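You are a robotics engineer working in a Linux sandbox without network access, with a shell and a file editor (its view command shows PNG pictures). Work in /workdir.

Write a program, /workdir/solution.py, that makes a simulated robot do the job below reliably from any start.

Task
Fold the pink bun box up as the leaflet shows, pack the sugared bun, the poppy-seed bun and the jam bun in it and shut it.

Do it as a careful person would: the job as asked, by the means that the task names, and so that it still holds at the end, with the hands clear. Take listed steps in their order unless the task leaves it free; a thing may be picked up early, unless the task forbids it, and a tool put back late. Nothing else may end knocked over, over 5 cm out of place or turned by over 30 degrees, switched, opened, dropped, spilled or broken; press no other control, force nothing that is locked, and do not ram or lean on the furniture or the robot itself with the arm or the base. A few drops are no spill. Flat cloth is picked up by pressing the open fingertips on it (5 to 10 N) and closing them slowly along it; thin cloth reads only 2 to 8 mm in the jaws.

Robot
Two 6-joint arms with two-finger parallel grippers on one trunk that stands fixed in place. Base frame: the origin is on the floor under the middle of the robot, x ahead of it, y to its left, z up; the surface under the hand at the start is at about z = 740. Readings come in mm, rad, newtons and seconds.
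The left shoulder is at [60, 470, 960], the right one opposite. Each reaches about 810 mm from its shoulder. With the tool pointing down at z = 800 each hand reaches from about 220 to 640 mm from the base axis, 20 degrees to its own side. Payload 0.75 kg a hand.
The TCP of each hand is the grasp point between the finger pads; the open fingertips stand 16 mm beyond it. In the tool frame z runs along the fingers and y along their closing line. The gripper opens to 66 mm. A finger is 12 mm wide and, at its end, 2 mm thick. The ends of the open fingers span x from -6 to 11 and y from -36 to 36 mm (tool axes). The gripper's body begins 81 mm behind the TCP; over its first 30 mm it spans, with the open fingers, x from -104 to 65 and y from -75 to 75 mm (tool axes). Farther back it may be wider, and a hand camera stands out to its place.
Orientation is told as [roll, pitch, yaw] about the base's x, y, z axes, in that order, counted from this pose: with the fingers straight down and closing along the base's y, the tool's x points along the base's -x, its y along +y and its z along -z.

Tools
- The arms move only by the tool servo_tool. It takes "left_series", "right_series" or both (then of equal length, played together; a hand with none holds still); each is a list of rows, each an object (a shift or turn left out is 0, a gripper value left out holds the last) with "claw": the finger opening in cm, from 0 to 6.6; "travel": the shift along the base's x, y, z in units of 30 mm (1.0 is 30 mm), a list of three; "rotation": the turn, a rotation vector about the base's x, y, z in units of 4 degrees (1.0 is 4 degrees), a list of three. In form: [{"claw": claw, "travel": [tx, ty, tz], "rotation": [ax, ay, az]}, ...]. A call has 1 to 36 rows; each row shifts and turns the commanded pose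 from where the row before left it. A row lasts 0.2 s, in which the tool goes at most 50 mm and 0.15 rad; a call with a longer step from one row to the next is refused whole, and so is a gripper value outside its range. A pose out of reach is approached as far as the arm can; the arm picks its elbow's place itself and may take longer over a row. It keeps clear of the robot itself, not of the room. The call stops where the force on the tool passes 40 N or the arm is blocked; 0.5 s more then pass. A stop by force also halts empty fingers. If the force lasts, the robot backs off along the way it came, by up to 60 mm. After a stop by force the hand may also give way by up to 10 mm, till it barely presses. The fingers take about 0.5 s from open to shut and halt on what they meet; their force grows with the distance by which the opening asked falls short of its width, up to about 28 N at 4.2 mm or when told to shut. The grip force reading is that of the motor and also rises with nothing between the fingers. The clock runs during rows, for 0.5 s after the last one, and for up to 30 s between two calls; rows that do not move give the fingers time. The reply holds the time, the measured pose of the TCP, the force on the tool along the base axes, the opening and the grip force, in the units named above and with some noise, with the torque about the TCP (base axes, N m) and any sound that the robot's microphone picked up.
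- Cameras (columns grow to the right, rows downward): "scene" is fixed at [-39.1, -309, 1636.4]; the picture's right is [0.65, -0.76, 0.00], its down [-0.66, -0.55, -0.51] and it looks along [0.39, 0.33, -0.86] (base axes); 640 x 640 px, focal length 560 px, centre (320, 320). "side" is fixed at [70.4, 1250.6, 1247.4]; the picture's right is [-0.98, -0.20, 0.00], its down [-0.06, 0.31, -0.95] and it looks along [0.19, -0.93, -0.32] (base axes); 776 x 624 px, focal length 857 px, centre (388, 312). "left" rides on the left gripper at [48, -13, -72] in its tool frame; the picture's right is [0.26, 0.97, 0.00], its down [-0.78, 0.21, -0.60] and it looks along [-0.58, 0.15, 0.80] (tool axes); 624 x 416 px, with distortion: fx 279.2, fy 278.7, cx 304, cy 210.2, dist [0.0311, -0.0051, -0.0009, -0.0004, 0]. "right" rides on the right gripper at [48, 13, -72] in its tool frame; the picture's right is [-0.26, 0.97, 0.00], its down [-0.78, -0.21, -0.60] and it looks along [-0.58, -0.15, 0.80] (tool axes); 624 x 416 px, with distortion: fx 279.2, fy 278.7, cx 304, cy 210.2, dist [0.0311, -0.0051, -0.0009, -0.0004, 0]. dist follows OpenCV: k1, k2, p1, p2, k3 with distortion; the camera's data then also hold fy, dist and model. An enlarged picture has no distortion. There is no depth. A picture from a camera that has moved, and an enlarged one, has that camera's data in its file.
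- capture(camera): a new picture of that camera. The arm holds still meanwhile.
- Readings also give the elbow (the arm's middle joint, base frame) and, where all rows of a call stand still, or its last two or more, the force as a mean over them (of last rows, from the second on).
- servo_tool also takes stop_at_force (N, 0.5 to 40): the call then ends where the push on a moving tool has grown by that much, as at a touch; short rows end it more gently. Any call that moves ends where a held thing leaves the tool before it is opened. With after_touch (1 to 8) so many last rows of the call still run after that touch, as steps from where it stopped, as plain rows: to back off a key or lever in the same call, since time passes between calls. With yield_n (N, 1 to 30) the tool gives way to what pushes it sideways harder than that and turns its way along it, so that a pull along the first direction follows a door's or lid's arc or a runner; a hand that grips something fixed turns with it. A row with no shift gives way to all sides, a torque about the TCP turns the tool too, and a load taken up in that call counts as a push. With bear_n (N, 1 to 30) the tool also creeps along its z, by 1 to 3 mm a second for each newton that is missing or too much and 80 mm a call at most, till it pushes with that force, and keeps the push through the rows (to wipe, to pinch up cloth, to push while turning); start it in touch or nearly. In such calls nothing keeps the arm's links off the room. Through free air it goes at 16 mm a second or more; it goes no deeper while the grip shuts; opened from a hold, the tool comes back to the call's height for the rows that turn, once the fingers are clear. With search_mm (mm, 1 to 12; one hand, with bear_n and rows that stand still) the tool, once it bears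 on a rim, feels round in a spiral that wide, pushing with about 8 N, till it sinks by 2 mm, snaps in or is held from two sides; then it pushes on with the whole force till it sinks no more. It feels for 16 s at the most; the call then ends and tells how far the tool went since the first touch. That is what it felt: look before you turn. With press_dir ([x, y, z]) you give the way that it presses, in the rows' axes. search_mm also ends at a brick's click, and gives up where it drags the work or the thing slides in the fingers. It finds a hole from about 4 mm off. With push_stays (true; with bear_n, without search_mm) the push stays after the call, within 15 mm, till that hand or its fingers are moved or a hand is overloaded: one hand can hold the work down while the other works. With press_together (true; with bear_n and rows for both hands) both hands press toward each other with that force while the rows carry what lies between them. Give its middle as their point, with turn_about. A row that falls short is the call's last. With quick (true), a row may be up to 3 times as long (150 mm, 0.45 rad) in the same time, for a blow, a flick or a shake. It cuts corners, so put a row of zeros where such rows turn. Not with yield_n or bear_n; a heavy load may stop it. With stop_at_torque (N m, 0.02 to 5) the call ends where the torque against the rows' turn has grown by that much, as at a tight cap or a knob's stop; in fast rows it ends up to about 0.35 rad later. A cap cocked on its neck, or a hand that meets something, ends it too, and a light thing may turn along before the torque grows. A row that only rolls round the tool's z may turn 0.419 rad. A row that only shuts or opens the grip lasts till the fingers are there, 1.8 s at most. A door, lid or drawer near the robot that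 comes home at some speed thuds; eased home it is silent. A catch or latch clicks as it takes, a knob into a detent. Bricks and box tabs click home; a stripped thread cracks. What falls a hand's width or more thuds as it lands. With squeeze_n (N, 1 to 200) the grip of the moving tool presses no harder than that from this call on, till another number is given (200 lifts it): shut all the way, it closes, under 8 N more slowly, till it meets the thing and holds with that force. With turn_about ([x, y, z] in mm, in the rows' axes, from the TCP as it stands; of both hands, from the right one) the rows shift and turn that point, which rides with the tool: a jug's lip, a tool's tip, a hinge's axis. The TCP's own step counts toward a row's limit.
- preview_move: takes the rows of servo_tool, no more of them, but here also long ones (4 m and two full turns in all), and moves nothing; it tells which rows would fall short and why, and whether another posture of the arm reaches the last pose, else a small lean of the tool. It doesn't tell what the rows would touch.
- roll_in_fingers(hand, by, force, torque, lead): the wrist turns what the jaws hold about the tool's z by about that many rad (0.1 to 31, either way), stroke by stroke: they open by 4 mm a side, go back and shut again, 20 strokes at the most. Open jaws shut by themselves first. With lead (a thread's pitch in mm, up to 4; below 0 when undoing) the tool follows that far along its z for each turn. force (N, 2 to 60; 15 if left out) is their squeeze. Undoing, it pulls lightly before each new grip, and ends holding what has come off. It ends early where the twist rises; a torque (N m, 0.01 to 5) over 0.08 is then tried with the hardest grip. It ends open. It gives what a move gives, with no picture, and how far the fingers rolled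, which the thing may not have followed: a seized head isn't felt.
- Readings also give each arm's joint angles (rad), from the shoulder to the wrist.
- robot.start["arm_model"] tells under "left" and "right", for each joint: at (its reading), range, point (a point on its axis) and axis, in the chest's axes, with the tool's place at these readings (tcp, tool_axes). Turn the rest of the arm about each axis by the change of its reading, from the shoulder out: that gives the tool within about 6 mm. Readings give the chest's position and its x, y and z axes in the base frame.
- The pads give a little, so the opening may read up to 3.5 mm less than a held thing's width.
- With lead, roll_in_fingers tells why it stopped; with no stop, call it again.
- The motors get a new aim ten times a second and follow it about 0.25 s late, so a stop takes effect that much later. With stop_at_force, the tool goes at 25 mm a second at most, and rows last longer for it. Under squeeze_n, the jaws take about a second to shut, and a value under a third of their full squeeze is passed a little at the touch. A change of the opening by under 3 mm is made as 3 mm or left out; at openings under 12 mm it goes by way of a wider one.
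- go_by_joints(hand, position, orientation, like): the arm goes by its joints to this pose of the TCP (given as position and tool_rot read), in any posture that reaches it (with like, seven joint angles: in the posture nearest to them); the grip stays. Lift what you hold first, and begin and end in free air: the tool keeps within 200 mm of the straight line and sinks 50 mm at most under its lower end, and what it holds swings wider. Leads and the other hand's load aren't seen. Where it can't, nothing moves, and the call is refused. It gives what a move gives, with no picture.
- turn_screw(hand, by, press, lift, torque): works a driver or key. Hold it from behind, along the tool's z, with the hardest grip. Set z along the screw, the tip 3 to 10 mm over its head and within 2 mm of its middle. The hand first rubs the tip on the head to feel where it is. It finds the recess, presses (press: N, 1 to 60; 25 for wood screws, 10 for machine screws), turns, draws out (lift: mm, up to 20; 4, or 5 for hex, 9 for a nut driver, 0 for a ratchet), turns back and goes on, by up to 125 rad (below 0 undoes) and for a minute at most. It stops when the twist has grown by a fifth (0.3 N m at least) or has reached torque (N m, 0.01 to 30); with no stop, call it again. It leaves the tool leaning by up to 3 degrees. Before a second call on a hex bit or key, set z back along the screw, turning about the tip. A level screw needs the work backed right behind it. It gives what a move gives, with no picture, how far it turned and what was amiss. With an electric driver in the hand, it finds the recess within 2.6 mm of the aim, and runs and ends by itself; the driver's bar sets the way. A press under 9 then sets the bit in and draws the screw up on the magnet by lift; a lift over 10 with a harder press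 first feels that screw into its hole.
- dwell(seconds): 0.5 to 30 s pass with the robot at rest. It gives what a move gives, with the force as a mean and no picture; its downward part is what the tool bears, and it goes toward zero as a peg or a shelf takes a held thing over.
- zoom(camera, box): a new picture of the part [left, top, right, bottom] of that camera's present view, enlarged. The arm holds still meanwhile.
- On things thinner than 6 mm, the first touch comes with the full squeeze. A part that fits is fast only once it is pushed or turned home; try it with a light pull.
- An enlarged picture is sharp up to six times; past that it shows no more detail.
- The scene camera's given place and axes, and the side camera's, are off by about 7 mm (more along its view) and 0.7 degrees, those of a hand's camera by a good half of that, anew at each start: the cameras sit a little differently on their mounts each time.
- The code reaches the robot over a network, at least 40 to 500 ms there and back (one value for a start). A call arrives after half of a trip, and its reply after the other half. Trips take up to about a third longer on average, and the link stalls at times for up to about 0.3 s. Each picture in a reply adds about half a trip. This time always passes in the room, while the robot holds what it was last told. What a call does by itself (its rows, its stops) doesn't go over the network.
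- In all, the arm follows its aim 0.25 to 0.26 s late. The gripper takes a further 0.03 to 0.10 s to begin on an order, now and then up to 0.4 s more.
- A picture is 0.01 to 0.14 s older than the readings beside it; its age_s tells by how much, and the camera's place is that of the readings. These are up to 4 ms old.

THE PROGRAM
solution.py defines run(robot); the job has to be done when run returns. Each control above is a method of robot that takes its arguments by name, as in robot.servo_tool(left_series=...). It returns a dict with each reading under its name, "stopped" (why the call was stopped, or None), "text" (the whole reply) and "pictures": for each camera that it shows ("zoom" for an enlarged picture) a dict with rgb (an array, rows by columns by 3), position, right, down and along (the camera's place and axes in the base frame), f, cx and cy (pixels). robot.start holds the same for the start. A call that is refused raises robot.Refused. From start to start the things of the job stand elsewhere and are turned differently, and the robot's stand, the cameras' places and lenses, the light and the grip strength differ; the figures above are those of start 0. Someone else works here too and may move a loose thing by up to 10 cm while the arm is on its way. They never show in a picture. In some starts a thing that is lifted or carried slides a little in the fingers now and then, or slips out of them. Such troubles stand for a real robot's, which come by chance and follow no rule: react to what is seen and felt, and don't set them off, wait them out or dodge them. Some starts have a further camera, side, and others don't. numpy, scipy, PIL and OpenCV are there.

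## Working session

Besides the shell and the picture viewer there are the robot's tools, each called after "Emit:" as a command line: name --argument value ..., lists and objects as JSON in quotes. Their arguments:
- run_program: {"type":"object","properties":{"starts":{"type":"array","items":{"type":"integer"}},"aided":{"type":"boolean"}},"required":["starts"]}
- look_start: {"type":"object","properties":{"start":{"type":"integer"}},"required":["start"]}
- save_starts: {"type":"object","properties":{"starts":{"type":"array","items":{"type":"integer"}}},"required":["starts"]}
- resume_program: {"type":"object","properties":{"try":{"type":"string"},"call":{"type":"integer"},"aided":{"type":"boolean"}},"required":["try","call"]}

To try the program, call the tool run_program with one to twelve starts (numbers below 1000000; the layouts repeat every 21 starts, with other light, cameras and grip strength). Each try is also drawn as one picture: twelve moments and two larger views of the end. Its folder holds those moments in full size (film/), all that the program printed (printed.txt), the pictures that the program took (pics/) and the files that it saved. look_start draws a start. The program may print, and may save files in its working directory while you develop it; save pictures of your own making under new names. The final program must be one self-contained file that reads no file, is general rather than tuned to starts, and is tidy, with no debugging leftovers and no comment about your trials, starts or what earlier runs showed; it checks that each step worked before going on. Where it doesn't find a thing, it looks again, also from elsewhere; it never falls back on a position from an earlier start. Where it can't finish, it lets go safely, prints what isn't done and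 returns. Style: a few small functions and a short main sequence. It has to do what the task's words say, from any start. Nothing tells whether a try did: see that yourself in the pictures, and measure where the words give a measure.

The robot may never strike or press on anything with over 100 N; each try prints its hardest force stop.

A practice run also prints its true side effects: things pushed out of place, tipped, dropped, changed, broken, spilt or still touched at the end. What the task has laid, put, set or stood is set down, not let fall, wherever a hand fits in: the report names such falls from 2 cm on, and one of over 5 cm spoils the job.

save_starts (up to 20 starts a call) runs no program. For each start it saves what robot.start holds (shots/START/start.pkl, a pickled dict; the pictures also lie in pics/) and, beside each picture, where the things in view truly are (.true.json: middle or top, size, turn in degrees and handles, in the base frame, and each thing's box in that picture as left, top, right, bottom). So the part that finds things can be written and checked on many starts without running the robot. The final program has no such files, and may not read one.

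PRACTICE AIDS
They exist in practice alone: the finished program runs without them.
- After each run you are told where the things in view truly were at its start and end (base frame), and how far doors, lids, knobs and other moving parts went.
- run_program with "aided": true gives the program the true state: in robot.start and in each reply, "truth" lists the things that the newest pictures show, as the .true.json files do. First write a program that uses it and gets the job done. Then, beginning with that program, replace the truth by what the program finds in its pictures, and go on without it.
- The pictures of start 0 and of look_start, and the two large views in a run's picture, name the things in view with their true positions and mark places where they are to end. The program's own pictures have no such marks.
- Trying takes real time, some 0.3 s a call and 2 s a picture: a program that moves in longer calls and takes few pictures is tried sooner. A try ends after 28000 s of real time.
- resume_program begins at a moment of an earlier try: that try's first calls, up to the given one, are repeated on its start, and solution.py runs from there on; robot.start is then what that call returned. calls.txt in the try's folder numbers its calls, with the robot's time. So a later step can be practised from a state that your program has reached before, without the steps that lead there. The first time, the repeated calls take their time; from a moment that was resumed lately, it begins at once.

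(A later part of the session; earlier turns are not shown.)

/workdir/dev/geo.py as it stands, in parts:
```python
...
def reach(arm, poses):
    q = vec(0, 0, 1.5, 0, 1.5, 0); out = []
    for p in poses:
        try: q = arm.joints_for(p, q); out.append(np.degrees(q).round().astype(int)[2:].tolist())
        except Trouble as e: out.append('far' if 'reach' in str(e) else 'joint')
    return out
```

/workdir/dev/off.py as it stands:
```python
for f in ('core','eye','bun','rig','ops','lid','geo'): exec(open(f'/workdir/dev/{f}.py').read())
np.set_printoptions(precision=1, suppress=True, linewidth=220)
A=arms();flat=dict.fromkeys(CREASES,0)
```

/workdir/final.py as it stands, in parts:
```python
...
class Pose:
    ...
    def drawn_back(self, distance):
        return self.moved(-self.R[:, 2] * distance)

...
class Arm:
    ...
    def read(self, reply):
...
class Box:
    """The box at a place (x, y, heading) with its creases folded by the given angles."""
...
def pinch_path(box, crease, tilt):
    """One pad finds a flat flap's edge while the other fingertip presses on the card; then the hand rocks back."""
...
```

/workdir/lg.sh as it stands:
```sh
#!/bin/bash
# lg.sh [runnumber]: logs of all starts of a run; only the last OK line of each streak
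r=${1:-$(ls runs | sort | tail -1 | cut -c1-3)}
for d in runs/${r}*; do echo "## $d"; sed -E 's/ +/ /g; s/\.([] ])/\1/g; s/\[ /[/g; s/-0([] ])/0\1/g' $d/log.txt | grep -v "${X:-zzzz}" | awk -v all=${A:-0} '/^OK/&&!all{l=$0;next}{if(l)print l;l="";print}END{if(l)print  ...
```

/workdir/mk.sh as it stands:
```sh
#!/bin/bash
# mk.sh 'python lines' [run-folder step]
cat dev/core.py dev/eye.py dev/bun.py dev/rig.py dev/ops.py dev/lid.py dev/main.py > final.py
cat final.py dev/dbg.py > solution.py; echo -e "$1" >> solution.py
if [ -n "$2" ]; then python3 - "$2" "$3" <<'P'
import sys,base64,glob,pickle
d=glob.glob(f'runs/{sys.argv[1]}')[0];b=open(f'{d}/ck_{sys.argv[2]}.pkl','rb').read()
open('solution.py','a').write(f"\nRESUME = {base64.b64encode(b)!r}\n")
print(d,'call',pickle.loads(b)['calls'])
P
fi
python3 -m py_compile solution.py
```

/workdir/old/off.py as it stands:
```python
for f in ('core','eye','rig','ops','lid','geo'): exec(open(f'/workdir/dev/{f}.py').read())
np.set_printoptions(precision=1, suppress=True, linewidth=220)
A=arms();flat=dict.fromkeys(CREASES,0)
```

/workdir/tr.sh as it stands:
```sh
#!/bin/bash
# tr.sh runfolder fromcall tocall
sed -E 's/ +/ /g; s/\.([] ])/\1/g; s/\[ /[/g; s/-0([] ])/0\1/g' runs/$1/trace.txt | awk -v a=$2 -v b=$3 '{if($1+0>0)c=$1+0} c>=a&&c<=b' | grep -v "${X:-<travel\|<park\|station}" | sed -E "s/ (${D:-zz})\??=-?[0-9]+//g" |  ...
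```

```bash
cd /workdir && python3 - <<'E'
import cv2,numpy as np,os,pickle
for n in [*range(21,59),79,100]:
    st=pickle.load(open(f'shots/{n}/start.pkl','rb'))
    r=[(int(np.median(st['pictures'][c]['rgb'])),round(float((st['pictures'][c]['rgb'].min(2)>245).mean()),2)) for c in('left','right','scene')]
    if max(x[1] for x in r)>0.04 or min(x[0] for x in r)<95 or n%21==16: print(n,n%21,r,list(st['pictures']))
E
sed -n '118,126p;168,172p' runs/085_start8/calls.txt | cut -c1-150
python3 - <<'E'
exec(open('/workdir/dev/off.py').read())
for pl in((345,186,2),(347,170,0),(378,188,3)):
  b=Box(pl,flat)
  for c in('right back ear','right inner','front'):
    f,l,r=pinch_path(b,c,-1.2); print(pl,c,reach(A['left'],[f[0].drawn_back(70),f[0].drawn_back(25),f[0],r[0],r[2],r[-1]]))
E
./tr.sh 085_start19 34 100 | grep -v "settle\|look" | head -30
```

```text
24 3 [(165, 0.01), (182, 0.05), (159, 0.01)] ['scene', 'right', 'left', 'side']
37 16 [(167, 0.0), (160, 0.0), (144, 0.0)] ['scene', 'right', 'left', 'side']
58 16 [(175, 0.0), (193, 0.09), (156, 0.01)] ['scene', 'right', 'left', 'side']
79 16 [(160, 0.01), (135, 0.0), (126, 0.0)] ['scene', 'right', 'left', 'side']
100 16 [(128, 0.0), (137, 0.0), (128, 0.0)] ['scene', 'right', 'left', 'side']
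118 202.5 s servo_tool
119 208.2 s servo_tool
120 210.9 s servo_tool
121 214.3 s servo_tool
122 217.0 s dwell
123 218.5 s servo_tool
124 222.1 s servo_tool
125 222.4 s capture
126 224.0 s servo_tool
168 307.6 s servo_tool
169 310.5 s servo_tool
170 313.2 s dwell
171 314.1 s servo_tool
172 317.4 s servo_tool
(345, 186, 2) right back ear [[51, -3, 81, 51], [54, -3, 75, 51], [56, -3, 72, 51], [70, 5, 56, 45], [85, 26, 40, 25], [95, 60, 34, -11]]
(345, 186, 2) right inner [[36, -2, 89, 62], [42, -2, 81, 62], [43, -2, 78, 62], [63, 4, 59, 57], [80, 18, 39, 43], [93, 53, 26, 8]]
(345, 186, 2) front [[126, -5, 44, 151], [127, -6, 35, 152], [128, -7, 30, 153], [122, 8, 38, 135], [115, 16, 50, 124], [108, 21, 62, 118]]
(347, 170, 0) right back ear [[43, -3, 85, 50], [48, -3, 78, 51], [49, -3, 75, 51], [65, 5, 59, 45], [80, 25, 42, 26], [91, 58, 36, -9]]
(347, 170, 0) right inner [[23, -2, 95, 61], [32, -2, 86, 61], [34, -2, 83, 61], [58, 4, 61, 57], [76, 18, 41, 43], [90, 50, 28, 11]]
(347, 170, 0) front [[123, -5, 44, 150], [125, -6, 36, 151], [125, -6, 32, 151], [119, 7, 39, 134], [112, 15, 51, 124], [105, 20, 64, 119]]
(378, 188, 3) right back ear [[36, -3, 88, 49], [42, -3, 81, 49], [43, -3, 78, 49], [60, 5, 61, 43], [77, 24, 44, 25], [88, 56, 37, -7]]
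(378, 188, 3) right inner ['far', 'joint', 'joint', [54, 4, 63, 56], [73, 18, 43, 42], [87, 48, 30, 11]]
(378, 188, 3) front [[122, -5, 45, 147], [123, -5, 37, 148], [123, -6, 32, 148], [117, 7, 41, 133], [110, 15, 53, 123], [102, 19, 66, 118]]
 34 travel<approach<drag l tip[-109 234 280] off[0 -2 0] F[-1 1 -1] w66.1 | [432 194 741] 12 t0 
 39 travel<approach<drag r tip[-282 -546 281] off[0 0 1] F[0 1 -2] w66.1 | [432 194 741] 12 t0 
 49 drag<arrange<lift_edges l tip[30 85 5] off[0 1 0] F[0 0 4] w14.1 r tip[22 -134 4] off[2 1 0] F[8 5 5] w14.1 | [433 194 741] 12 t0 
 50 drag<arrange<lift_edges l tip[-11 85 5] off[2 5 0] F[-2 2 4] w13.7 r tip[-62 -139 5] off[8 -7 0] F[-1 -3 5] w14.1 | [390 185 741] 4 t0 
 51 drag<arrange<lift_edges l tip[30 84 13] off[0 0 1] F[0 0 -1] w14.1 r tip[21 -128 15] off[1 7 3] F[-1 -2 0] w14.1 | [390 185 741] 4 t0 
 52 drag<arrange<lift_edges l tip[30 134 86] off[0 1 -2] F[2 -1 -2] w14.1 r tip[0 -178 86] off[1 2 -2] F[-2 -2 -1] w14.1 | [390 185 741] 4 t0 
 59 travel<approach<drag l tip[-98 224 279] off[0 0 -1] F[2 -1 0] w65.7 | [390 185 741] 4 t0 
 65 travel<approach<drag r tip[-158 -574 281] off[1 0 1] F[-1 0 -2] w66.1 | [390 185 741] 4 t0 
 79 drag<arrange<lift_edges l tip[30 84 5] off[0 0 0] F[-3 2 11] w14.1 r tip[28 -85 4] off[-2 -1 -1] F[-3 -3 6] w14.1 | [390 185 741] 4 t0 
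 80 drag<arrange<lift_edges l tip[22 84 5] off[3 1 0] F[0 0 4] w13.7 r tip[16 -90 4] off[9 -6 -1] F[4 3 5] w14.1 | [384 185 741] 3 t0 
 81 drag<arrange<lift_edges l tip[29 86 5] off[4 -1 1] F[2 -1 6] w13.7 r tip[19 -89 4] off[10 -8 -1] F[3 -2 4] w14.1 | [381 185 741] 2 t0 
 82 drag<arrange<lift_edges l tip[32 83 13] off[2 -1 0] F[2 0 -1] w14.1 r tip[29 -84 12] off[-1 0 0] F[-1 0 0] w14.1 | [381 185 741] 2 t0 
 83 drag<arrange<lift_edges l tip[30 130 88] off[0 -3 0] F[1 0 -1] w14.1 r tip[9 -128 91] off[0 1 3] F[1 2 0] w14.1 | [381 185 741] 2 t0 
 90 travel<approach<pinch_up l tip[-95 220 280] off[1 -1 0] F[1 1 -1] w66.1 | [381 185 741] 2 t0 
 98 pinch_up<lift_edges l tip[-1 202 1] off[-1 5 0] F[2 3 19] w65.7 | [380 185 741] 2 t0 
 99 grip<pinch_up<lift_edges l tip[-1 200 1] off[-1 3 0] F[0 2 16] w61.9 | [380 185 741] 2 t0 
 100 pinch_up<lift_edges l tip[-1 200 3] off[-1 3 0] F[1 2 20] w61.9 | [380 185 741] 2 t0 li=4
```

```bash
cd /workdir && D='li|lbe' W=150 ./tr.sh 085_start19 116 143 | grep -v "settle"; D='li|lbe' W=150 ./tr.sh 085_start2 268 290 | grep -v settle
```

```text
 116 grip<pinch_up<lift_edges l tip[79 121 1] off[0 3 0] F[2 1 18] w60.8 | [380 184 741] 3 t0
 117 pinch_up<lift_edges l tip[79 121 3] off[0 3 0] F[-1 2 16] w60.8 | [380 184 741] 3 t0
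 118 pinch_up<lift_edges l tip[80 113 18] off[1 3 -4] F[3 1 17] w50.2 | [380 184 741] 3 t0
 120 grip<pinch_up<lift_edges l tip[81 116 23] off[2 5 1] F[-3 3 6] w65.4 | [381 180 741] 3 t0
 121 pinch_up<lift_edges l tip[80 123 55] off[1 1 0] F[2 -1 -2] w66.1 | [379 182 741] 3 t0
 122 look<locate<pinch_up<lift_edges left True 122 / 123 err[-4 -1 0] 
 123 travel<approach<pinch_up l tip[79 125 54] off[-1 1 0] F[0 0 -1] w66.1 | [379 182 741] 3 t0
 130 look<locate<approach<pinch_up left True 116 / 126 err[-3 -3 0] 
 136 pinch_up<lift_edges l tip[77 -116 1] off[-2 2 0] F[-4 3 19] w66.1 | [378 185 741] 3 t0
 137 grip<pinch_up<lift_edges l tip[77 -116 1] off[-2 2 0] F[2 -4 20] w65.7 | [378 185 741] 3 t0
 138 pinch_up<lift_edges l tip[77 -116 4] off[-2 2 0] F[3 -3 21] w65.7 | [378 185 741] 3 t0 rbe=5
 139 pinch_up<lift_edges l tip[76 -108 18] off[-3 3 -4] F[0 0 15] w50.9 | [378 187 741] 3 t0 rbe=6
 141 grip<pinch_up<lift_edges l tip[76 -111 22] off[-3 0 0] F[0 -2 17] w63.8 | [377 188 741] 3 t0 rbe=6
 142 pinch_up<lift_edges l tip[78 -121 54] off[-1 1 0] F[-2 2 0] w65.7 | [378 188 741] 3 t0 rbe=6
 143 look<locate<pinch_up<lift_edges left True 135 / 136 err[-5 -4 0] 
 TROUBLE 143 travel<approach<pinch_up the left hand cannot reach its work | [378 188 741] 3 t0 rbe=6
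 269 look<locate<approach<pinch_up left True 131 / 133 err[1 4 1] 
 275 pinch_up<lift_edges l tip[78 -117 2] off[-1 0 1] F[0 1 17] w65.9 | [352 173 741] 0 t0
 276 grip<pinch_up<lift_edges l tip[78 -117 1] off[-1 0 1] F[0 0 17] w65.7 | [352 173 741] 0 t0
 277 pinch_up<lift_edges l tip[77 -117 4] off[-2 1 1] F[5 -5 19] w65.5 | [352 173 741] 0 t0 rbe=6
 278 pinch_up<lift_edges l tip[76 -106 18] off[-3 4 -4] F[0 0 15] w49.8 | [352 174 741] 0 t0 rbe=5
 TEXT 437.7 left hand out of reach, approached as far as the arm can: row 1 (row 1: the arm can't take that pose from this posture; short by 0.0 mm an
 280 grip<pinch_up<lift_edges l tip[77 -111 24] off[-2 0 2] F[0 0 4] w65.4 | [352 175 741] 0 t0 rbe=5
 281 pinch_up<lift_edges l tip[77 -124 56] off[-2 -1 2] F[0 0 0] w66.0 | [354 172 741] 0 t0 rbe=5
 282 look<locate<pinch_up<lift_edges left True 137 / 138 err[0 3 1] 
 283 travel<approach<pinch_up l tip[74 -120 81] off[-3 2 -9] F[2 -3 -2] w66.0 | [354 172 741] 0 t0 rbe=5
 290 look<locate<approach<pinch_up left True 152 / 157 err[0 3 1] 
```

```bash
cd /workdir/dev; wc -l *.py; cat mk.sh; cat lg.sh; cat tr.sh; cat core.py
```

```text
    39 bun.py
   315 core.py
    21 d1.py
     8 d2.py
   117 dbg.py
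     9 e1.py
    29 e10.py
    18 e2.py
    22 e3.py
    29 e4.py
    32 e5.py
    29 e6.py
    12 e7.py
    40 e8.py
    20 e9.py
   354 eye.py
    71 geo.py
    16 kin0.py
     7 lay.py
    97 lib0.py
   285 lid.py
    35 main.py
     3 off.py
   297 ops.py
    56 plan.py
   248 rig.py
    17 s1.py
    21 s2.py
    29 s3.py
    12 s4.py
    44 s5.py
    37 s6.py
   103 s7.py
    14 s7_b.py
   113 s7_old.py
    18 t1.py
    21 t2.py
    27 t3.py
    45 t4.py
    17 t5.py
    16 t6.py
    26 t7.py
     7 t8.py
    19 top.py
    72 vis0.py
   104 x0.py
  2971 total
from itertools import product

import cv2
import numpy as np
from scipy.ndimage import map_coordinates
from scipy.spatial.transform import Rotation

# Lengths are in mm, forces in N; angles are in degrees except for joints and rotation vectors.

TABLE = 740.0
UP = np.array([0.0, 0.0, 1.0])
DOWNWARD = np.diag([-1.0, 1.0, -1.0])


class Trouble(Exception):
    """A step cannot be done or did not work."""


def vec(*values):
    return np.array(values, float)


def unit(v):
    return v / (np.linalg.norm(v, axis=-1, keepdims=True) + 1e-12)


def rotation(v):
    return cv2.Rodrigues(np.asarray(v, float))[0]


def rotvec(R):
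    return Rotation.from_matrix(R).as_rotvec()


def about(axis, degrees):
    return rotation(axis * np.radians(degrees))


def sind(degrees):
    return np.sin(np.radians(degrees))


def cosd(degrees):
    return np.cos(np.radians(degrees))


def between(a, b, degrees):
    """The direction that lies so many degrees from a toward b, the two being square to each other."""
    return a * cosd(degrees) + b * sind(degrees)


def aim(fingers, bulk):
    """The tool's axes for fingers that point one way, with the hand's bulky side toward another."""
    z = unit(fingers)
    x = unit(z * (bulk @ z) - bulk)
    return np.array([x, np.cross(z, x), z]).T


# ---------------------------------------------------------------- arms

LINKS = np.array([[0, 0, 0], [59.55, 0, 299.7], [0, 0, 200], [0, 0, 100], [0, 0, 104.7], [0, 0, 95]])
JOINT_LOW = vec(-3.0, -1.78, 0.1, -3.0, -1.8, -3.0)
JOINT_HIGH = vec(3.0, 1.2, 3.05, 3.0, 2.15, 3.0)
RELAXED = vec(0, 0, 1.5, 0, 1.5, 0)
STIFFNESS = vec(65, 280, 250, 50, 75, 25)
TIP_X, TIP_Z = 3.8, 15.0
CLAW_STEP = 3.3
# The hand as blocks (low and high corner) in the tool's axes, from the point between the fingertips.
HAND = np.array([[[-11, -41, -14], [8, 41, 0]], [[-23, -52, -40], [14, 52, -14]], [[-34, -60, -86], [24, 60, -40]],
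                 [[-32, -78, -115], [22, 78, -86]], [[22, -26, -107], [57, 26, -82]], [[-130, -26, -152], [-80, 26, -112]],
                 [[-60, -32, -240], [20, 32, -115]]], float)
HAND_CORNERS = np.array([corner for block in HAND for corner in product(*block.T)])
STAND_FRONT, STAND_TOP = 156, 884


class Pose:
    """Where the point between the fingertips is to be, with the opening and the push to exert."""

    def __init__(self, tip, R, claw=None, push=(0, 0, 0)):
        self.tip, self.R, self.claw, self.push = np.array(tip, float), R, claw, np.array(push, float)

    def moved(self, shift=(0, 0, 0), claw=None, push=(0, 0, 0)):
        return Pose(self.tip + shift, self.R, self.claw if claw is None else claw, push)

    def drawn_back(self, distance):
        return self.moved(-self.R[:, 2] * distance)

    def toward(self, other, part):
        R = rotation(rotvec(other.R @ self.R.T) * part) @ self.R
        claw = None if None in (self.claw, other.claw) else self.claw + (other.claw - self.claw) * part
        return Pose(self.tip + (other.tip - self.tip) * part, R, claw, self.push + (other.push - self.push) * part)

    def clearance(self, points):
        local = (points - self.tip) @ self.R
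        return min(np.linalg.norm(local - np.clip(local, *block), axis=1).min() for block in HAND)

    def meets_stand(self):
        x, _, z = (self.tip + HAND_CORNERS @ self.R.T).T
        return ((x < STAND_FRONT) & (z < STAND_TOP)).any()


class Arm:
    """Kinematics of one arm, the errors of its readings, and the give of its joints."""

    def __init__(self, name, reply):
        self.name, self.side = name, 1 if name == 'left' else -1
        self.shoulder = vec(60, 470 * self.side, 960.2)
        self.axes = np.array([[0, 0, -1], [0, 1, 0], [0, 1, 0], [0, 0, -1], [0, 1, 0], [0, 0, -1]], float)
        self.axes[:, 2] *= self.side
        self.error = np.zeros((3, 6))
        self.bias = np.zeros(6)
        self.read(reply)
        self.aim = self.forward(self.q + self.sag(self.q))[:2]
        self.goal = self.pose()

    def read(self, reply):
        R = Rotation.from_euler('xyz', reply[self.name + '_tool_rot']).as_matrix() @ DOWNWARD
        self.reading = np.array(reply[self.name + '_position']), R
        joints = np.delete(reply[self.name + '_joint angles'], 2)
        p, Q, J = self.forward(joints)[:3]
        miss = np.r_[(self.reading[0] - p) / 1000, rotvec(R @ Q.T) * 0.1]
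        J = J * vec(1, 1, 1, 0.1, 0.1, 0.1)[:, None]
        self.q = joints + np.linalg.solve(J.T @ J + 0.01 * np.eye(6), J.T @ miss)
        self.width = reply[self.name + '_width']
        self.force = np.array(reply.get(self.name + '_mean force', reply[self.name + '_wrist_force']))

    def forward(self, q):
        p, R, points, axes = self.shoulder, np.eye(3), [], []
        for axis, angle, link in zip(self.axes, q, LINKS):
            points.append(p)
            axes.append(R @ axis)
            R = R @ rotation(axis * angle)
            p = p + R @ link
        points, axes = np.array(points), np.array(axes)
        return p, R, np.vstack([np.cross(axes, p - points).T / 1000, axes.T]), points

    def inverse(self, p, R, near):
        wrist = p - R[:, 2] * (LINKS[4, 2] + LINKS[5, 2]) - self.shoulder
        far, upper, fore = np.linalg.norm(wrist), np.linalg.norm(LINKS[1]), LINKS[2, 2] + LINKS[3, 2]
        if not 100 < far < upper + fore - 1:
            raise Trouble(f'a pose is out of the {self.name} arm\'s reach')
        heading, slope = np.arctan2(wrist[1], wrist[0]), np.arctan2(np.hypot(*wrist[:2]), wrist[2])
        lift = slope - np.arccos((upper ** 2 + far ** 2 - fore ** 2) / (2 * upper * far))
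        lift -= np.arctan2(LINKS[1, 0], LINKS[1, 2])
        dip = slope + np.arccos((fore ** 2 + far ** 2 - upper ** 2) / (2 * fore * far))
        M = (rotation([0, 0, heading]) @ rotation([0, dip, 0])).T @ R
        a, b, c = np.arctan2(M[1, 2], M[0, 2]), np.arccos(np.clip(M[2, 2], -1, 1)), np.arctan2(M[2, 1], -M[2, 0])
        options = np.array([[heading, lift, dip - lift, a, b, c], [heading, lift, dip - lift, a + np.pi, -b, c + np.pi]])
        options[:, [0, 3, 5]] *= -self.side
        options = near + (options - near + np.pi) % (2 * np.pi) - np.pi
        return options[np.argmin(np.abs(options - near).sum(1))]

    def weight(self, q):
        """Torque of the links' weight about each joint, in N m."""
        p, R, J, points = self.forward(q)
        centres = [(points[1] + points[2]) / 2, (points[2] + points[4]) / 2, points[4] * 0.45 + p * 0.55 - R[:, 0] * 12]
        torque = np.zeros(6)
        for centre, newtons, last in zip(centres, (7.8, 7.8, 8.8), (2, 3, 6)):
            torque[:last] += (np.cross(centre - points, -UP) * J[3:].T).sum(1)[:last] * newtons / 1000
        return torque

    def sag(self, q):
        return self.bias - self.weight(q) * vec(0, 2.1, 3.0, 8, 10, 0) / 1000

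    def friction(self, q):
        return (vec(3.5, 3.5, 3.5, 3, 2.5, 5) + np.abs(self.weight(q)) * vec(0, 1.25, 1.6, 0, 0, 0)) / 1000

    def correction(self, q, error=None):
        """Shift and turn from the tool's pose as read to its true one."""
        error = self.error if error is None else error
        p, _, J, _ = self.forward(q)
        twist = J @ error[0] + np.r_[error[1, 3:] + np.cross(error[1, :3], p - self.shoulder) / 1000, error[1, :3]]
        return twist[:3], rotation(twist[3:] / 1000)

    def pose(self):
        shift, turn = self.correction(self.q)
        R = turn @ self.reading[1]
        return Pose(self.reading[0] + shift + R @ vec(TIP_X, 0, TIP_Z), R, self.width)

    def joints_for(self, pose, near):
        tcp = pose.tip - pose.R @ vec(TIP_X, 0, TIP_Z)
        q = near
        for _ in range(2):
            shift, turn = self.correction(q)
            q = self.inverse(tcp - shift, turn.T @ pose.R, near)
        if (q < JOINT_LOW).any() or (q > JOINT_HIGH).any():
            raise Trouble(f'a pose is beyond the {self.name} arm\'s joints')
        return q

    def posture(self, poses, spare=8):
        """Joints at the first pose from which the arm can follow all the poses with a little to spare, or None."""
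        if any(pose.meets_stand() for pose in poses):
            return None
        poses = [pose.moved(unit(pose.tip - self.shoulder) * spare) for pose in poses]
        for flipped in (False, True):
            try:
                q = self.inverse(poses[0].tip, poses[0].R, RELAXED)
                if flipped:
                    q = (q * vec(1, 1, 1, 1, -1, 1) + vec(1, 1, 1, 2, 1, 2) * np.pi) % (2 * np.pi) - np.pi
                first = q = self.joints_for(poses[0], q)
                for before, pose in zip(poses, poses[1:]):
                    for part in (0.5, 1):
                        q = self.joints_for(before.toward(pose, part), q)
                return first
            except Trouble:
                continue
        return None

    def reaches(self, poses):
        return self.posture(poses) is not None

    def rows(self, poses):
        """Servo rows through the poses, led ahead by what friction, weight and the push take away."""
        rows, q, lead = [], self.q, np.zeros(6)
        for pose in poses + [poses[-1], None]:
            if pose is None:
                pose, lead = poses[-1], lead * 0
            ahead = self.joints_for(pose, q)
            lead = np.where(np.abs(ahead - q) > 4e-4, np.sign(ahead - q), lead)
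            q = ahead
            load = self.forward(q)[2][:3].T @ pose.push / STIFFNESS
            p, R = self.forward(q + lead * self.friction(q) + self.sag(q) + load)[:2]
            rows.append((p, R))
        claws = [poses[-1].claw] * 3
        for pose in poses[-2::-1]:
            near_start = abs(pose.claw - self.goal.claw) < CLAW_STEP
            claws.append(claws[-1] if abs(pose.claw - claws[-1]) < CLAW_STEP else self.goal.claw if near_start else pose.claw)
        self.goal, self.goal_q = poses[-1], q
        return [(*row, claw) for row, claw in zip(rows, claws[::-1])]


class Hands:
    """Moves both arms along paths of poses."""

    def __init__(self, robot):
        self.robot = robot
        self.arms = {name: Arm(name, robot.start) for name in ('left', 'right')}
        self.clicked = False

    def take(self, reply):
        for arm in self.arms.values():
            arm.read(reply)
        self.clicked |= 'click' in reply['text'].lower()
        return reply

    def place(self, name, pose, near=RELAXED):
        """Go by the joints, which also makes the commanded pose known."""
        arm = self.arms[name]
        q = arm.joints_for(pose, near)
        p, R = arm.forward(q + arm.sag(q))[:2]
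        angles = Rotation.from_matrix(R @ DOWNWARD).as_euler('xyz')
        self.take(self.robot.go_by_joints(hand=name, position=p.tolist(), orientation=angles.tolist(),
                                          like=np.insert(q, 2, 0).tolist()))
        arm.aim, arm.goal = (p, R), pose.moved(claw=arm.goal.claw)

    def sample(self, paths, step, turn):
        """Cut paths with equally many poses into steps that both hands take together."""
        last = {name: self.arms[name].goal for name in paths}
        steps = {name: [] for name in paths}
        for i in range(max(map(len, paths.values()))):
            ahead = {name: path[min(i, len(path) - 1)] for name, path in paths.items()}
            count = 1
            for name, pose in ahead.items():
                pose = ahead[name] = pose.moved(claw=last[name].claw if pose.claw is None else None, push=pose.push)
                count = max(count, np.linalg.norm(pose.tip - last[name].tip) / step,
                            np.degrees(np.linalg.norm(rotvec(pose.R @ last[name].R.T))) / turn,
                            abs(pose.claw - last[name].claw) / 22, np.linalg.norm(pose.push - last[name].push) / 5)
            count = int(np.ceil(count - 1e-6))
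            for name, pose in ahead.items():
                steps[name] += [last[name].toward(pose, (k + 1) / count) for k in range(count)]
            last = ahead
        return steps

    def move(self, paths, step=25, turn=6, **options):
        """Follow the paths, given by hand as a pose or a list of poses."""
        paths = {name: path if isinstance(path, list) else [path] for name, path in paths.items()}
        aims = {name: self.arms[name].rows(poses) for name, poses in self.sample(paths, step, turn).items()}
        series = {name + '_series': [] for name in aims}
        for row in zip(*aims.values()):
            shifts = [(p - self.arms[name].aim[0], rotvec(R @ self.arms[name].aim[1].T))
                      for name, (p, R, _) in zip(aims, row)]
            parts = int(max(max(np.linalg.norm(d) / 49, np.linalg.norm(w) / 0.147) for d, w in shifts)) + 1
            for name, (p, R, claw), (d, w) in zip(aims, row, shifts):
                series[name + '_series'] += [{'travel': (d / 30 / parts).tolist(), 'claw': float(np.clip(claw / 10, 0, 6.6)),
                                              'rotation': (np.degrees(w) / 4 / parts).tolist()}] * parts
                self.arms[name].aim = p, R
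        for i in range(0, len(next(iter(series.values()))), 36):
            reply = self.take(self.robot.servo_tool(**{key: rows[i:i + 36] for key, rows in series.items()}, **options))
            if reply['stopped'] or 'out of reach' in reply['text']:
                for name in aims:
                    arm = self.arms[name]
                    arm.aim, arm.goal = arm.forward(arm.q + arm.sag(arm.q))[:2], arm.pose().moved(claw=arm.goal.claw)
                if 'stop_at_force' in options:
                    return
                raise Trouble(reply['stopped'] or 'an arm cannot go where it has to')

    def grip(self, name, claw, squeeze=200):
        self.take(self.robot.servo_tool(**{name + '_series': [{'claw': claw / 10}]}, squeeze_n=squeeze))
        self.arms[name].goal.claw = claw

    def wait(self, seconds):
        self.take(self.robot.dwell(seconds=seconds))

    def settle(self, paths, within=1.0, **options):
        """Move through free air, then creep up on the last poses until the readings agree."""
        self.move(paths, **options)
        for _ in range(4):
            off = {name: self.arms[name].goal for name in paths
                   if np.linalg.norm(self.arms[name].pose().tip - self.arms[name].goal.tip) > within}
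            if not off:
                break
            for name in off:
                arm = self.arms[name]
                arm.bias += np.clip(arm.goal_q - arm.q, -0.01, 0.01) * 0.35
            self.move(off)cat: mk.sh: No such file or directory
cat: lg.sh: No such file or directory
cat: tr.sh: No such file or directory
```

```bash
cd /workdir/dev; cat eye.py
```

```text
# ---------------------------------------------------------------- the box

# The blank's own frame: u runs from the front wall to the lid, v to the left.
# Each panel: parent, a point of its crease, the way it extends from there, and its outline (for v >= 0).
MIDDLE_PANELS = {
    'base': (None, (0, 0), (1, 0), [(53.5, 0), (53.5, 105.7), (-53.5, 105.7), (-53.5, 0)]),
    'front': ('base', (-53.5, 0), (-1, 0), [(-53.5, 0), (-53.5, 103.5), (-114.7, 103.5), (-114.7, 10.6), (-111, 9.9),
                                            (-107.3, 7.5), (-104.9, 4), (-104.1, 0)]),
    'back': ('base', (53.5, 0), (1, 0), [(115.4, 0), (115.4, 103.5), (53.5, 103.5), (53.5, 0)]),
    'lid': ('back', (115.4, 0), (1, 0), [(220, 0), (220, 98), (115.4, 98), (115.4, 0)]),
    'tuck': ('lid', (220, 0), (1, 0), [(276, 0), (276, 73), (274.4, 80.5), (269.5, 87), (262.5, 91.3), (255, 93),
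                                       (220, 93), (220, 0)]),
}
SIDE_PANELS = {
    'wing': ('lid', 98, [(215, 98), (195.5, 150.6), (162.3, 150.6), (149, 142.6), (137.5, 133.5), (128.2, 123.5),
                         (121.8, 113.5), (118.9, 106), (117, 98)]),
    'back ear': ('back', 103.5, [(113.4, 103.5), (112, 126.5), (97.5, 151.8), (61, 151.8), (55.3, 148.5), (55.3, 103.5)]),
    'front ear': ('front', 103.5, [(-55.3, 103.5), (-55.3, 148.5), (-61, 151.8), (-97.5, 151.8), (-112, 126.5),
                                   (-113.4, 103.5)]),
    'outer': ('base', 105.7, [(53.8, 105.7), (53.8, 167.8), (-53.8, 167.8), (-53.8, 105.7)]),
    'top': ('outer', 167.8, [(51, 167.8), (51, 172.9), (-51, 172.9), (-51, 167.8)]),
    'inner': ('top', 172.9, [(50.8, 172.9), (48, 231), (38, 231), (36.5, 232.8), (20, 232.8), (18, 231), (-18, 231),
                             (-20, 232.8), (-36.5, 232.8), (-38, 231), (-48, 231), (-50.8, 172.9)]),
}
SIDES = {'left': 1, 'right': -1}
CARD = 1.8


def panel_table():
    panels = {name: (parent, vec(*at, 0), vec(*out, 0), np.array(half + [(u, -v) for u, v in half[-2:0:-1]], float))
              for name, (parent, at, out, half) in MIDDLE_PANELS.items()}
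    for side, s in SIDES.items():
        for name, (parent, v, outline) in SIDE_PANELS.items():
            parent = parent if parent in MIDDLE_PANELS else f'{side} {parent}'
            panels[f'{side} {name}'] = parent, vec(0, v * s, 0), vec(0, s, 0), (np.array(outline) * [1, s])[::s]
    return panels


PANELS = panel_table()
NAMES = list(PANELS)
CREASES = NAMES[1:]


def outline_samples(spacing=4.0):
    """Points along all panels' outlines: their panel, place and outward direction."""
    samples = []
    for index, (_, _, _, outline) in enumerate(PANELS.values()):
        for a, b in zip(outline, np.roll(outline, -1, 0)):
            count = max(1, int(np.linalg.norm(b - a) / spacing))
            out = unit(vec(b[1] - a[1], a[0] - b[0], 0))
            samples += [(index, np.r_[a + (b - a) * (k + 0.5) / count, 0], out) for k in range(count)]
    return [np.array(column) for column in zip(*samples)]


def panel_masks():
    masks = np.zeros((len(PANELS), 600, 600), np.uint8)
    for mask, (_, _, _, outline) in zip(masks, PANELS.values()):
        cv2.fillPoly(mask, [np.round((outline + 300) * 8).astype(np.int32)], 1, shift=3)
    return masks.astype(bool)


EDGE_PANEL, EDGE_POINT, EDGE_OUT = outline_samples()
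MASKS = panel_masks()
FACE_CELLS = np.argwhere(MASKS[:, ::12, ::12])
FACE_PANEL, FACE_POINT = FACE_CELLS[:, 0], (FACE_CELLS[:, ::-1] * 12.0 - 300) * [1, 1, 0]


class Box:
    """The box at a place (x, y, heading) with its creases folded by the given angles."""

    def __init__(self, place, angles):
        self.place, self.angles = np.array(place, float), dict(angles)
        self.R, self.origin = about(UP, place[2]), vec(place[0], place[1], TABLE)
        self.u, self.v = self.R[:, 0], self.R[:, 1]
        frames = {'base': (self.R, self.origin + UP * CARD / 2)}
        for name in CREASES:
            parent, at, out, _ = PANELS[name]
            turn, (R, p) = rotation(vec(out[1], -out[0], 0) * np.radians(self.angles[name])), frames[parent]
            frames[name] = R @ turn, p + R @ (at - turn @ at)
        self.turns, self.shifts = (np.array(column) for column in zip(*frames.values()))

    def at(self, u, v, height=0.0):
        return self.origin + self.R @ vec(u, v, height)

    def on(self, panel, u, v, off=0.0):
        index = NAMES.index(panel)
        return self.shifts[index] + self.turns[index] @ vec(u, v, off)

    def folded(self, angles):
        return Box(self.place, {**self.angles, **angles})

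    def points(self, panels, flat):
        return np.einsum('nij,nj->ni', self.turns[panels], flat) + self.shifts[panels]

    def surface(self):
        return np.vstack([self.points(EDGE_PANEL, EDGE_POINT), self.points(FACE_PANEL, FACE_POINT)])

    def hits(self, eye, rays):
        """The nearest panel that each ray meets, or -1."""
        eyes, rays = np.einsum('kji,kj->ki', self.turns, eye - self.shifts), rays @ self.turns
        far = -eyes[:, None, 2] / np.where(np.abs(rays[..., 2]) > 1e-9, rays[..., 2], 1e-9)
        cell = np.clip(eyes[:, None, :2] + rays[..., :2] * far[..., None] + 300.5, 0, 599).astype(int)
        far = np.where(MASKS[np.arange(len(PANELS))[:, None], cell[..., 1], cell[..., 0]] & (far > 0), far, np.inf)
        return np.where(np.isfinite(far.min(0)), far.argmin(0), -1)


# ---------------------------------------------------------------- seeing

class Picture:
    """A picture with its lens, the camera's place as told, and maps of what is pink and what is the robot."""

    def __init__(self, data, camera, arm=None):
        self.camera, self.rgb = camera, data['rgb']
        self.f, self.centre = vec(data['f'], data.get('fy', data['f'])), vec(data['cx'], data['cy'])
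        self.dist = np.array(data.get('dist', [0] * 5), float)
        U, _, V = np.linalg.svd(np.array([data['right'], data['down'], data['along']]).T)
        self.told = np.array(data['position'], float), U @ V
        self.q, self.reading = (arm.q, arm.reading) if arm else (None, None)
        self.colour = cv2.GaussianBlur(self.rgb.astype(np.float32), (0, 0), 0.7)
        self.grey = self.colour.mean(2)
        self.pink = (self.colour[..., 0] - self.colour[..., 1]) / (self.grey + 15)
        dark = ((self.grey < 58) & (self.pink < 0.2)).astype(np.uint8)
        self.dark = cv2.dilate(cv2.morphologyEx(dark, cv2.MORPH_OPEN, np.ones((4, 4))), np.ones((3, 3)))
        self.card = np.pad(np.where(self.dark, 0, np.where(self.pink > 0.13, 1, -1)), 1)

    def project(self, points, view):
        d = (points - view[0]) @ view[1]
        x, y = np.moveaxis(d[..., :2] / np.maximum(d[..., 2:], 10), -1, 0)
        k1, k2, p1, p2, _ = self.dist
        r = np.minimum(x * x + y * y, 3)
        gain = 1 + k1 * r + k2 * r * r
        return self.centre + self.f * np.stack([x * gain + 2 * p1 * x * y + p2 * (r + 2 * x * x),
                                                y * gain + p1 * (r + 2 * y * y) + 2 * p2 * x * y], -1)

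    def rays(self, pixels, view):
        K = np.array([[self.f[0], 0, self.centre[0]], [0, self.f[1], self.centre[1]], [0, 0, 1]])
        flat = cv2.undistortPoints(np.asarray(pixels, float).reshape(-1, 1, 2), K, self.dist)[:, 0]
        return unit(np.c_[flat, np.ones(len(flat))] @ view[1].T)

    def shows_card(self, points, view):
        """For each point: 1 where the picture is pink, -1 where it is not, 0 where it does not tell."""
        cell = np.clip(self.project(points, view) + 1.5, 0, vec(*self.card.shape[::-1]) - 1).astype(int)
        return self.card[cell[..., 1], cell[..., 0]]

    def across(self, points, along, outward, view):
        """Where edge points show, and the outward normals of their edges in the picture."""
        pixels = self.project(points, view)
        normals = unit(self.project(points + along, view) - pixels)[:, ::-1] * [1, -1]
        return pixels, normals * np.sign(((self.project(points + outward, view) - pixels) * normals).sum(1))[:, None]

    def steps(self, image, pixels, normals, span):
        """How much the image falls at each half pixel along the normals, and where the robot is in the way."""
        offsets = np.arange(-span - 3, span + 3.01, 0.5)
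        where = np.moveaxis((pixels[:, None] + normals[:, None] * offsets[:, None])[..., ::-1], -1, 0)
        kernel = -np.exp(-(np.arange(-6, 7) / 3) ** 2 / 2) * np.arange(-6, 7)
        fall = cv2.filter2D(map_coordinates(image, where, order=1, mode='nearest'), -1, kernel[None] / kernel[:6].sum())
        hidden = cv2.dilate(map_coordinates(self.dark, where, order=0, cval=1), np.ones((1, 13)))
        return offsets[6:-6], fall[:, 6:-6], hidden[:, 6:-6] > 0


def strongest(offsets, strength):
    """The offset and height of each row's peak, the nearer ones preferred."""
    best = np.clip(np.argmax(strength * (1 - 0.5 * (offsets / offsets[-1]) ** 2), 1), 1, len(offsets) - 2)
    a, b, c = (strength[np.arange(len(best)), best + k] for k in (-1, 0, 1))
    return offsets[best] + 0.25 * np.clip((a - c) / np.minimum(a - 2 * b + c, -1e-6), -2, 2), b


def finger_edges(width):
    """Points on the edges of the two fingers in the tool's frame, with directions along and out of them."""
    edges = []
    for s in (1, -1):
        inner, outer = vec(-1.07, s * width / 2, 16), vec(8.7, s * (width / 2 + 2.3), 16)
        edges += [(inner + vec(k, 0, 0), vec(1, 0, 0), vec(0, -s, 1)) for k in np.linspace(1.5, 8.3, 5)]
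        for start, along, out in ((inner, vec(-0.359, s * 0.098, -1), vec(-1, -s, 0)),
                                  (outer, vec(0.201, s * 0.43, -1), vec(1, s * 0.3, 0))):
            edges += [(start + along * k, along, out) for k in np.linspace(2, 30, 10)]
    return [np.array(column) for column in zip(*edges)]


# One estimate holds the errors of both arms and the scene camera, the present picture's own error, and the box.
ERRORS = {'left': slice(0, 18), 'right': slice(18, 36), 'scene': slice(36, 42)}
SHAKE, PLACE, FOLDS = slice(42, 48), slice(48, 51), slice(51, 67)
ARM_DOUBT = [25] * 6 + [8, 8, 8, 4, 4, 4] + [5, 5, 5, 4, 4, 4]


class Eyes:
    """Keeps the estimate up to date from the edges seen in pictures."""

    def __init__(self, hands):
        self.hands, self.robot = hands, hands.robot
        self.x = np.zeros(67)
        self.P = np.diag(vec(*ARM_DOUBT, *ARM_DOUBT, 12, 12, 12, 8, 8, 12, *[1] * 6, 10, 10, 3, *[0.3] * 16) ** 2)

    @property
    def box(self):
        return self.box_of(self.x)

    @staticmethod
    def box_of(x):
        return Box(x[PLACE], zip(CREASES, x[FOLDS]))

    def forget(self, part, doubt, value=None):
        self.P[part, :] = self.P[:, part] = 0
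        index = np.arange(len(self.x))[part]
        self.P[index, index] = np.square(doubt)
        if value is not None:
            self.x[part] = value

    def expect(self, crease, angle, doubt):
        self.forget(FOLDS.start + CREASES.index(crease), doubt, angle)

    def loosen(self, shift, turn):
        self.P[PLACE, PLACE] += np.diag(vec(shift, shift, turn) ** 2)

    def shoot(self, camera):
        """A picture, taken again if it is blown out."""
        for _ in range(3):
            picture = Picture(self.robot.capture(camera=camera)['pictures'][camera], camera, self.hands.arms.get(camera))
            if (picture.grey > 245).mean() < 0.3:
                break
        return picture

    def view(self, picture, x=None, mount_only=False):
        """The true place and axes of the picture's camera."""
        x = self.x if x is None else x
        error, (p, R) = x[ERRORS[picture.camera]].reshape(-1, 6), picture.told
        own = error[-1] + (0 if mount_only else x[SHAKE])
        p, R = p + R @ own[3:], R @ rotation(own[:3] / 1000)
        if picture.q is None or mount_only:
            return p, R
        shift, turn = self.hands.arms[picture.camera].correction(picture.q, error)
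        return picture.reading[0] + shift + turn @ (p - picture.reading[0]), turn @ R

    def fit(self, match, free, spans):
        """Bring the estimate into line with matched edges. Gives it, its covariance and the remaining misses."""
        x, free = self.x.copy(), np.concatenate([np.arange(len(self.x))[part] for part in free])
        for span in spans:
            misses = match(x, span)
            miss, J = misses(x), []
            for i in free:
                J.append((misses(x + 0.1 * (np.arange(len(x)) == i)) - miss) / 0.1)
            J, noise = np.array(J).T, 0.6 + span / 4
            target, step = J @ (x - self.x)[free] - miss, (x - self.x)[free]
            for _ in range(6):
                weight = 1 / (noise ** 2 + (target - J @ step) ** 2 * 2) / 2
                H = J.T @ (J * weight[:, None])
                gain = self.P[:, free] @ np.linalg.inv(np.eye(len(free)) + H @ self.P[np.ix_(free, free)])
                x = self.x + gain @ (J.T @ (weight * target))
                step = (x - self.x)[free]
        P = self.P - gain @ H @ self.P[free]
        return x, (P + P.T) / 2, target - J @ step

    def adopt(self, x, P):
        self.x, self.P = x, P
        for name, arm in self.hands.arms.items():
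            arm.error = x[ERRORS[name]].reshape(3, 6)

    def find_fingers(self, picture, width):
        """The outline of the fingers tells how the camera sits on the hand."""
        p, R = picture.reading
        points, along, out = (column @ R.T for column in finger_edges(width))

        def match(x, span):
            pixels, normals = picture.across(points + p, along, out, self.view(picture, x, True))
            offsets, fall, _ = picture.steps(np.minimum(picture.grey, 150), pixels, normals, span)
            found, height = strongest(offsets, -fall)
            seen, targets = height > 8, pixels + normals * found[:, None]
            return lambda y: ((picture.project(points + p, self.view(picture, y, True)) - targets) * normals).sum(1)[seen]

        mount = ERRORS[picture.camera].stop
        x, P, miss = self.fit(match, [slice(mount - 6, mount)], (30, 20, 10, 5, 3, 3))
        if (np.abs(miss) < 1).sum() < 30:
            return False
        self.adopt(x, P)
        return True

    def outline(self, picture, x):
        """The box's edge points that stand against the background, on whichever face lies outermost."""
        box, view = self.box_of(x), self.view(picture, x)
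        turns = box.turns[EDGE_PANEL]
        points, out = box.points(EDGE_PANEL, EDGE_POINT), np.einsum('nij,nj->ni', turns, EDGE_OUT)
        pixels, normals = picture.across(points, np.cross(turns[..., 2], out), out, view)
        face = np.sign(((picture.project(points + turns[..., 2], view) - pixels) * normals).sum(1))
        keep = np.flatnonzero(((pixels > 0) & (pixels < picture.grey.shape[::-1])).all(1) & ((points - view[0]) @ view[1][:, 2] > 30))
        if len(keep):
            margin = (1.5 + 1.5 * picture.f[0] / np.linalg.norm(points - view[0], axis=1))[keep, None] * normals[keep]
            inside, beyond = (box.hits(view[0], picture.rays(pixels[keep] + k * margin, view)) for k in (-1, 1))
            keep = keep[(inside == EDGE_PANEL[keep]) & (beyond < 0)]
        flat = EDGE_POINT[keep] + face[keep, None] * UP * CARD / 2
        return EDGE_PANEL[keep], flat, picture.project(box.points(EDGE_PANEL[keep], flat), view), normals[keep]

    def track(self, picture, spans=(24, 16, 10, 6, 3, 3)):
        """Fit the box's outline. Tells whether enough of it was found where it should be."""
        self.forget(SHAKE, vec(1.5, 1.5, 1.5, 0.4, 0.4, 0.4), 0)
        self.shown = 0

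        def match(x, span):
            panels, flat, pixels, normals = self.outline(picture, x)
            if not len(panels):
                return lambda y: np.zeros(1)
            offsets, fall, hidden = picture.steps(picture.pink, pixels, normals, span)
            found, height = strongest(offsets, fall * ~hidden)
            free = ~hidden[:, len(offsets) // 2]
            seen, self.shown = free & (height > 0.08), free.sum()
            panels, flat, targets, normals = panels[seen], flat[seen], (pixels + normals * found[:, None])[seen], normals[seen]
            return lambda y: ((picture.project(self.box_of(y).points(panels, flat), self.view(picture, y)) - targets) * normals).sum(1)

        x, P, miss = self.fit(match, [ERRORS[picture.camera], SHAKE, PLACE, FOLDS], spans)
        self.good = (np.abs(miss) < 1.5).sum()
        if self.good < max(30, 0.6 * self.shown):
            return False
        self.adopt(x, P)
        return True

    def search(self, pictures, reach, turn):
        """Try the box, folded as it is, at all places within reach of the estimate, and keep the best."""
        box, probes = self.box, []
        for picture in pictures:
            view = self.view(picture)
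            points = np.vstack([box.points(EDGE_PANEL, EDGE_POINT + EDGE_OUT * k)[::7] for k in (-14, 14)])
            points = points[points[:, 2] > TABLE - 2]
            expected = np.where(box.hits(view[0], points - view[0]) >= 0, 1, -1)
            probes.append((picture, view, (points - box.origin) @ box.R, expected))
        best = box.place
        for reach, step, turn, notch in ((reach, 16, turn, 8), (16, 4, 8, 2)):
            shifts = np.mgrid[-reach:reach + 1:step, -reach:reach + 1:step, 0:1].reshape(3, -1).T + vec(*best[:2], TABLE)
            scores = {}
            for heading in best[2] + np.arange(-turn, turn + 1, notch):
                score = 0
                for picture, view, points, expected in probes:
                    seen = picture.shows_card(shifts[:, None] + points @ about(UP, heading).T, view)
                    score = score + (seen + 0.5 * np.abs(seen)) @ expected
                scores[(*shifts[score.argmax(), :2], heading)] = score.max()
            best = vec(*max(scores, key=scores.get))
        self.forget(PLACE, vec(12, 12, 4), best)

    def gauge(self, pictures, crease):
        """Try all angles of a crease against what is pink; the present estimate has the benefit of the doubt."""
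        box = self.box
        angles = box.angles[crease] + np.arange(-168, 169, 8)
        angles = angles[(angles > -8) & (angles < 180)]
        boxes = [box.folded({crease: angle}) for angle in angles]
        moving = np.flatnonzero(np.abs(boxes[0].turns - boxes[-1].turns).sum((1, 2))[EDGE_PANEL] > 0.1)
        moving = moving[::len(moving) // 20]
        points = np.vstack([each.points(EDGE_PANEL[moving], (EDGE_POINT - EDGE_OUT * 6)[moving]) for each in boxes])
        score = -np.abs(angles - box.angles[crease]) / 4
        for picture in pictures:
            view = self.view(picture)
            seen = picture.shows_card(points, view)
            score += [seen[each.hits(view[0], points - view[0]) >= 0].sum() for each in boxes]
        if abs(angles[score.argmax()] - box.angles[crease]) > 10:
            self.expect(crease, angles[score.argmax()], 8)
```

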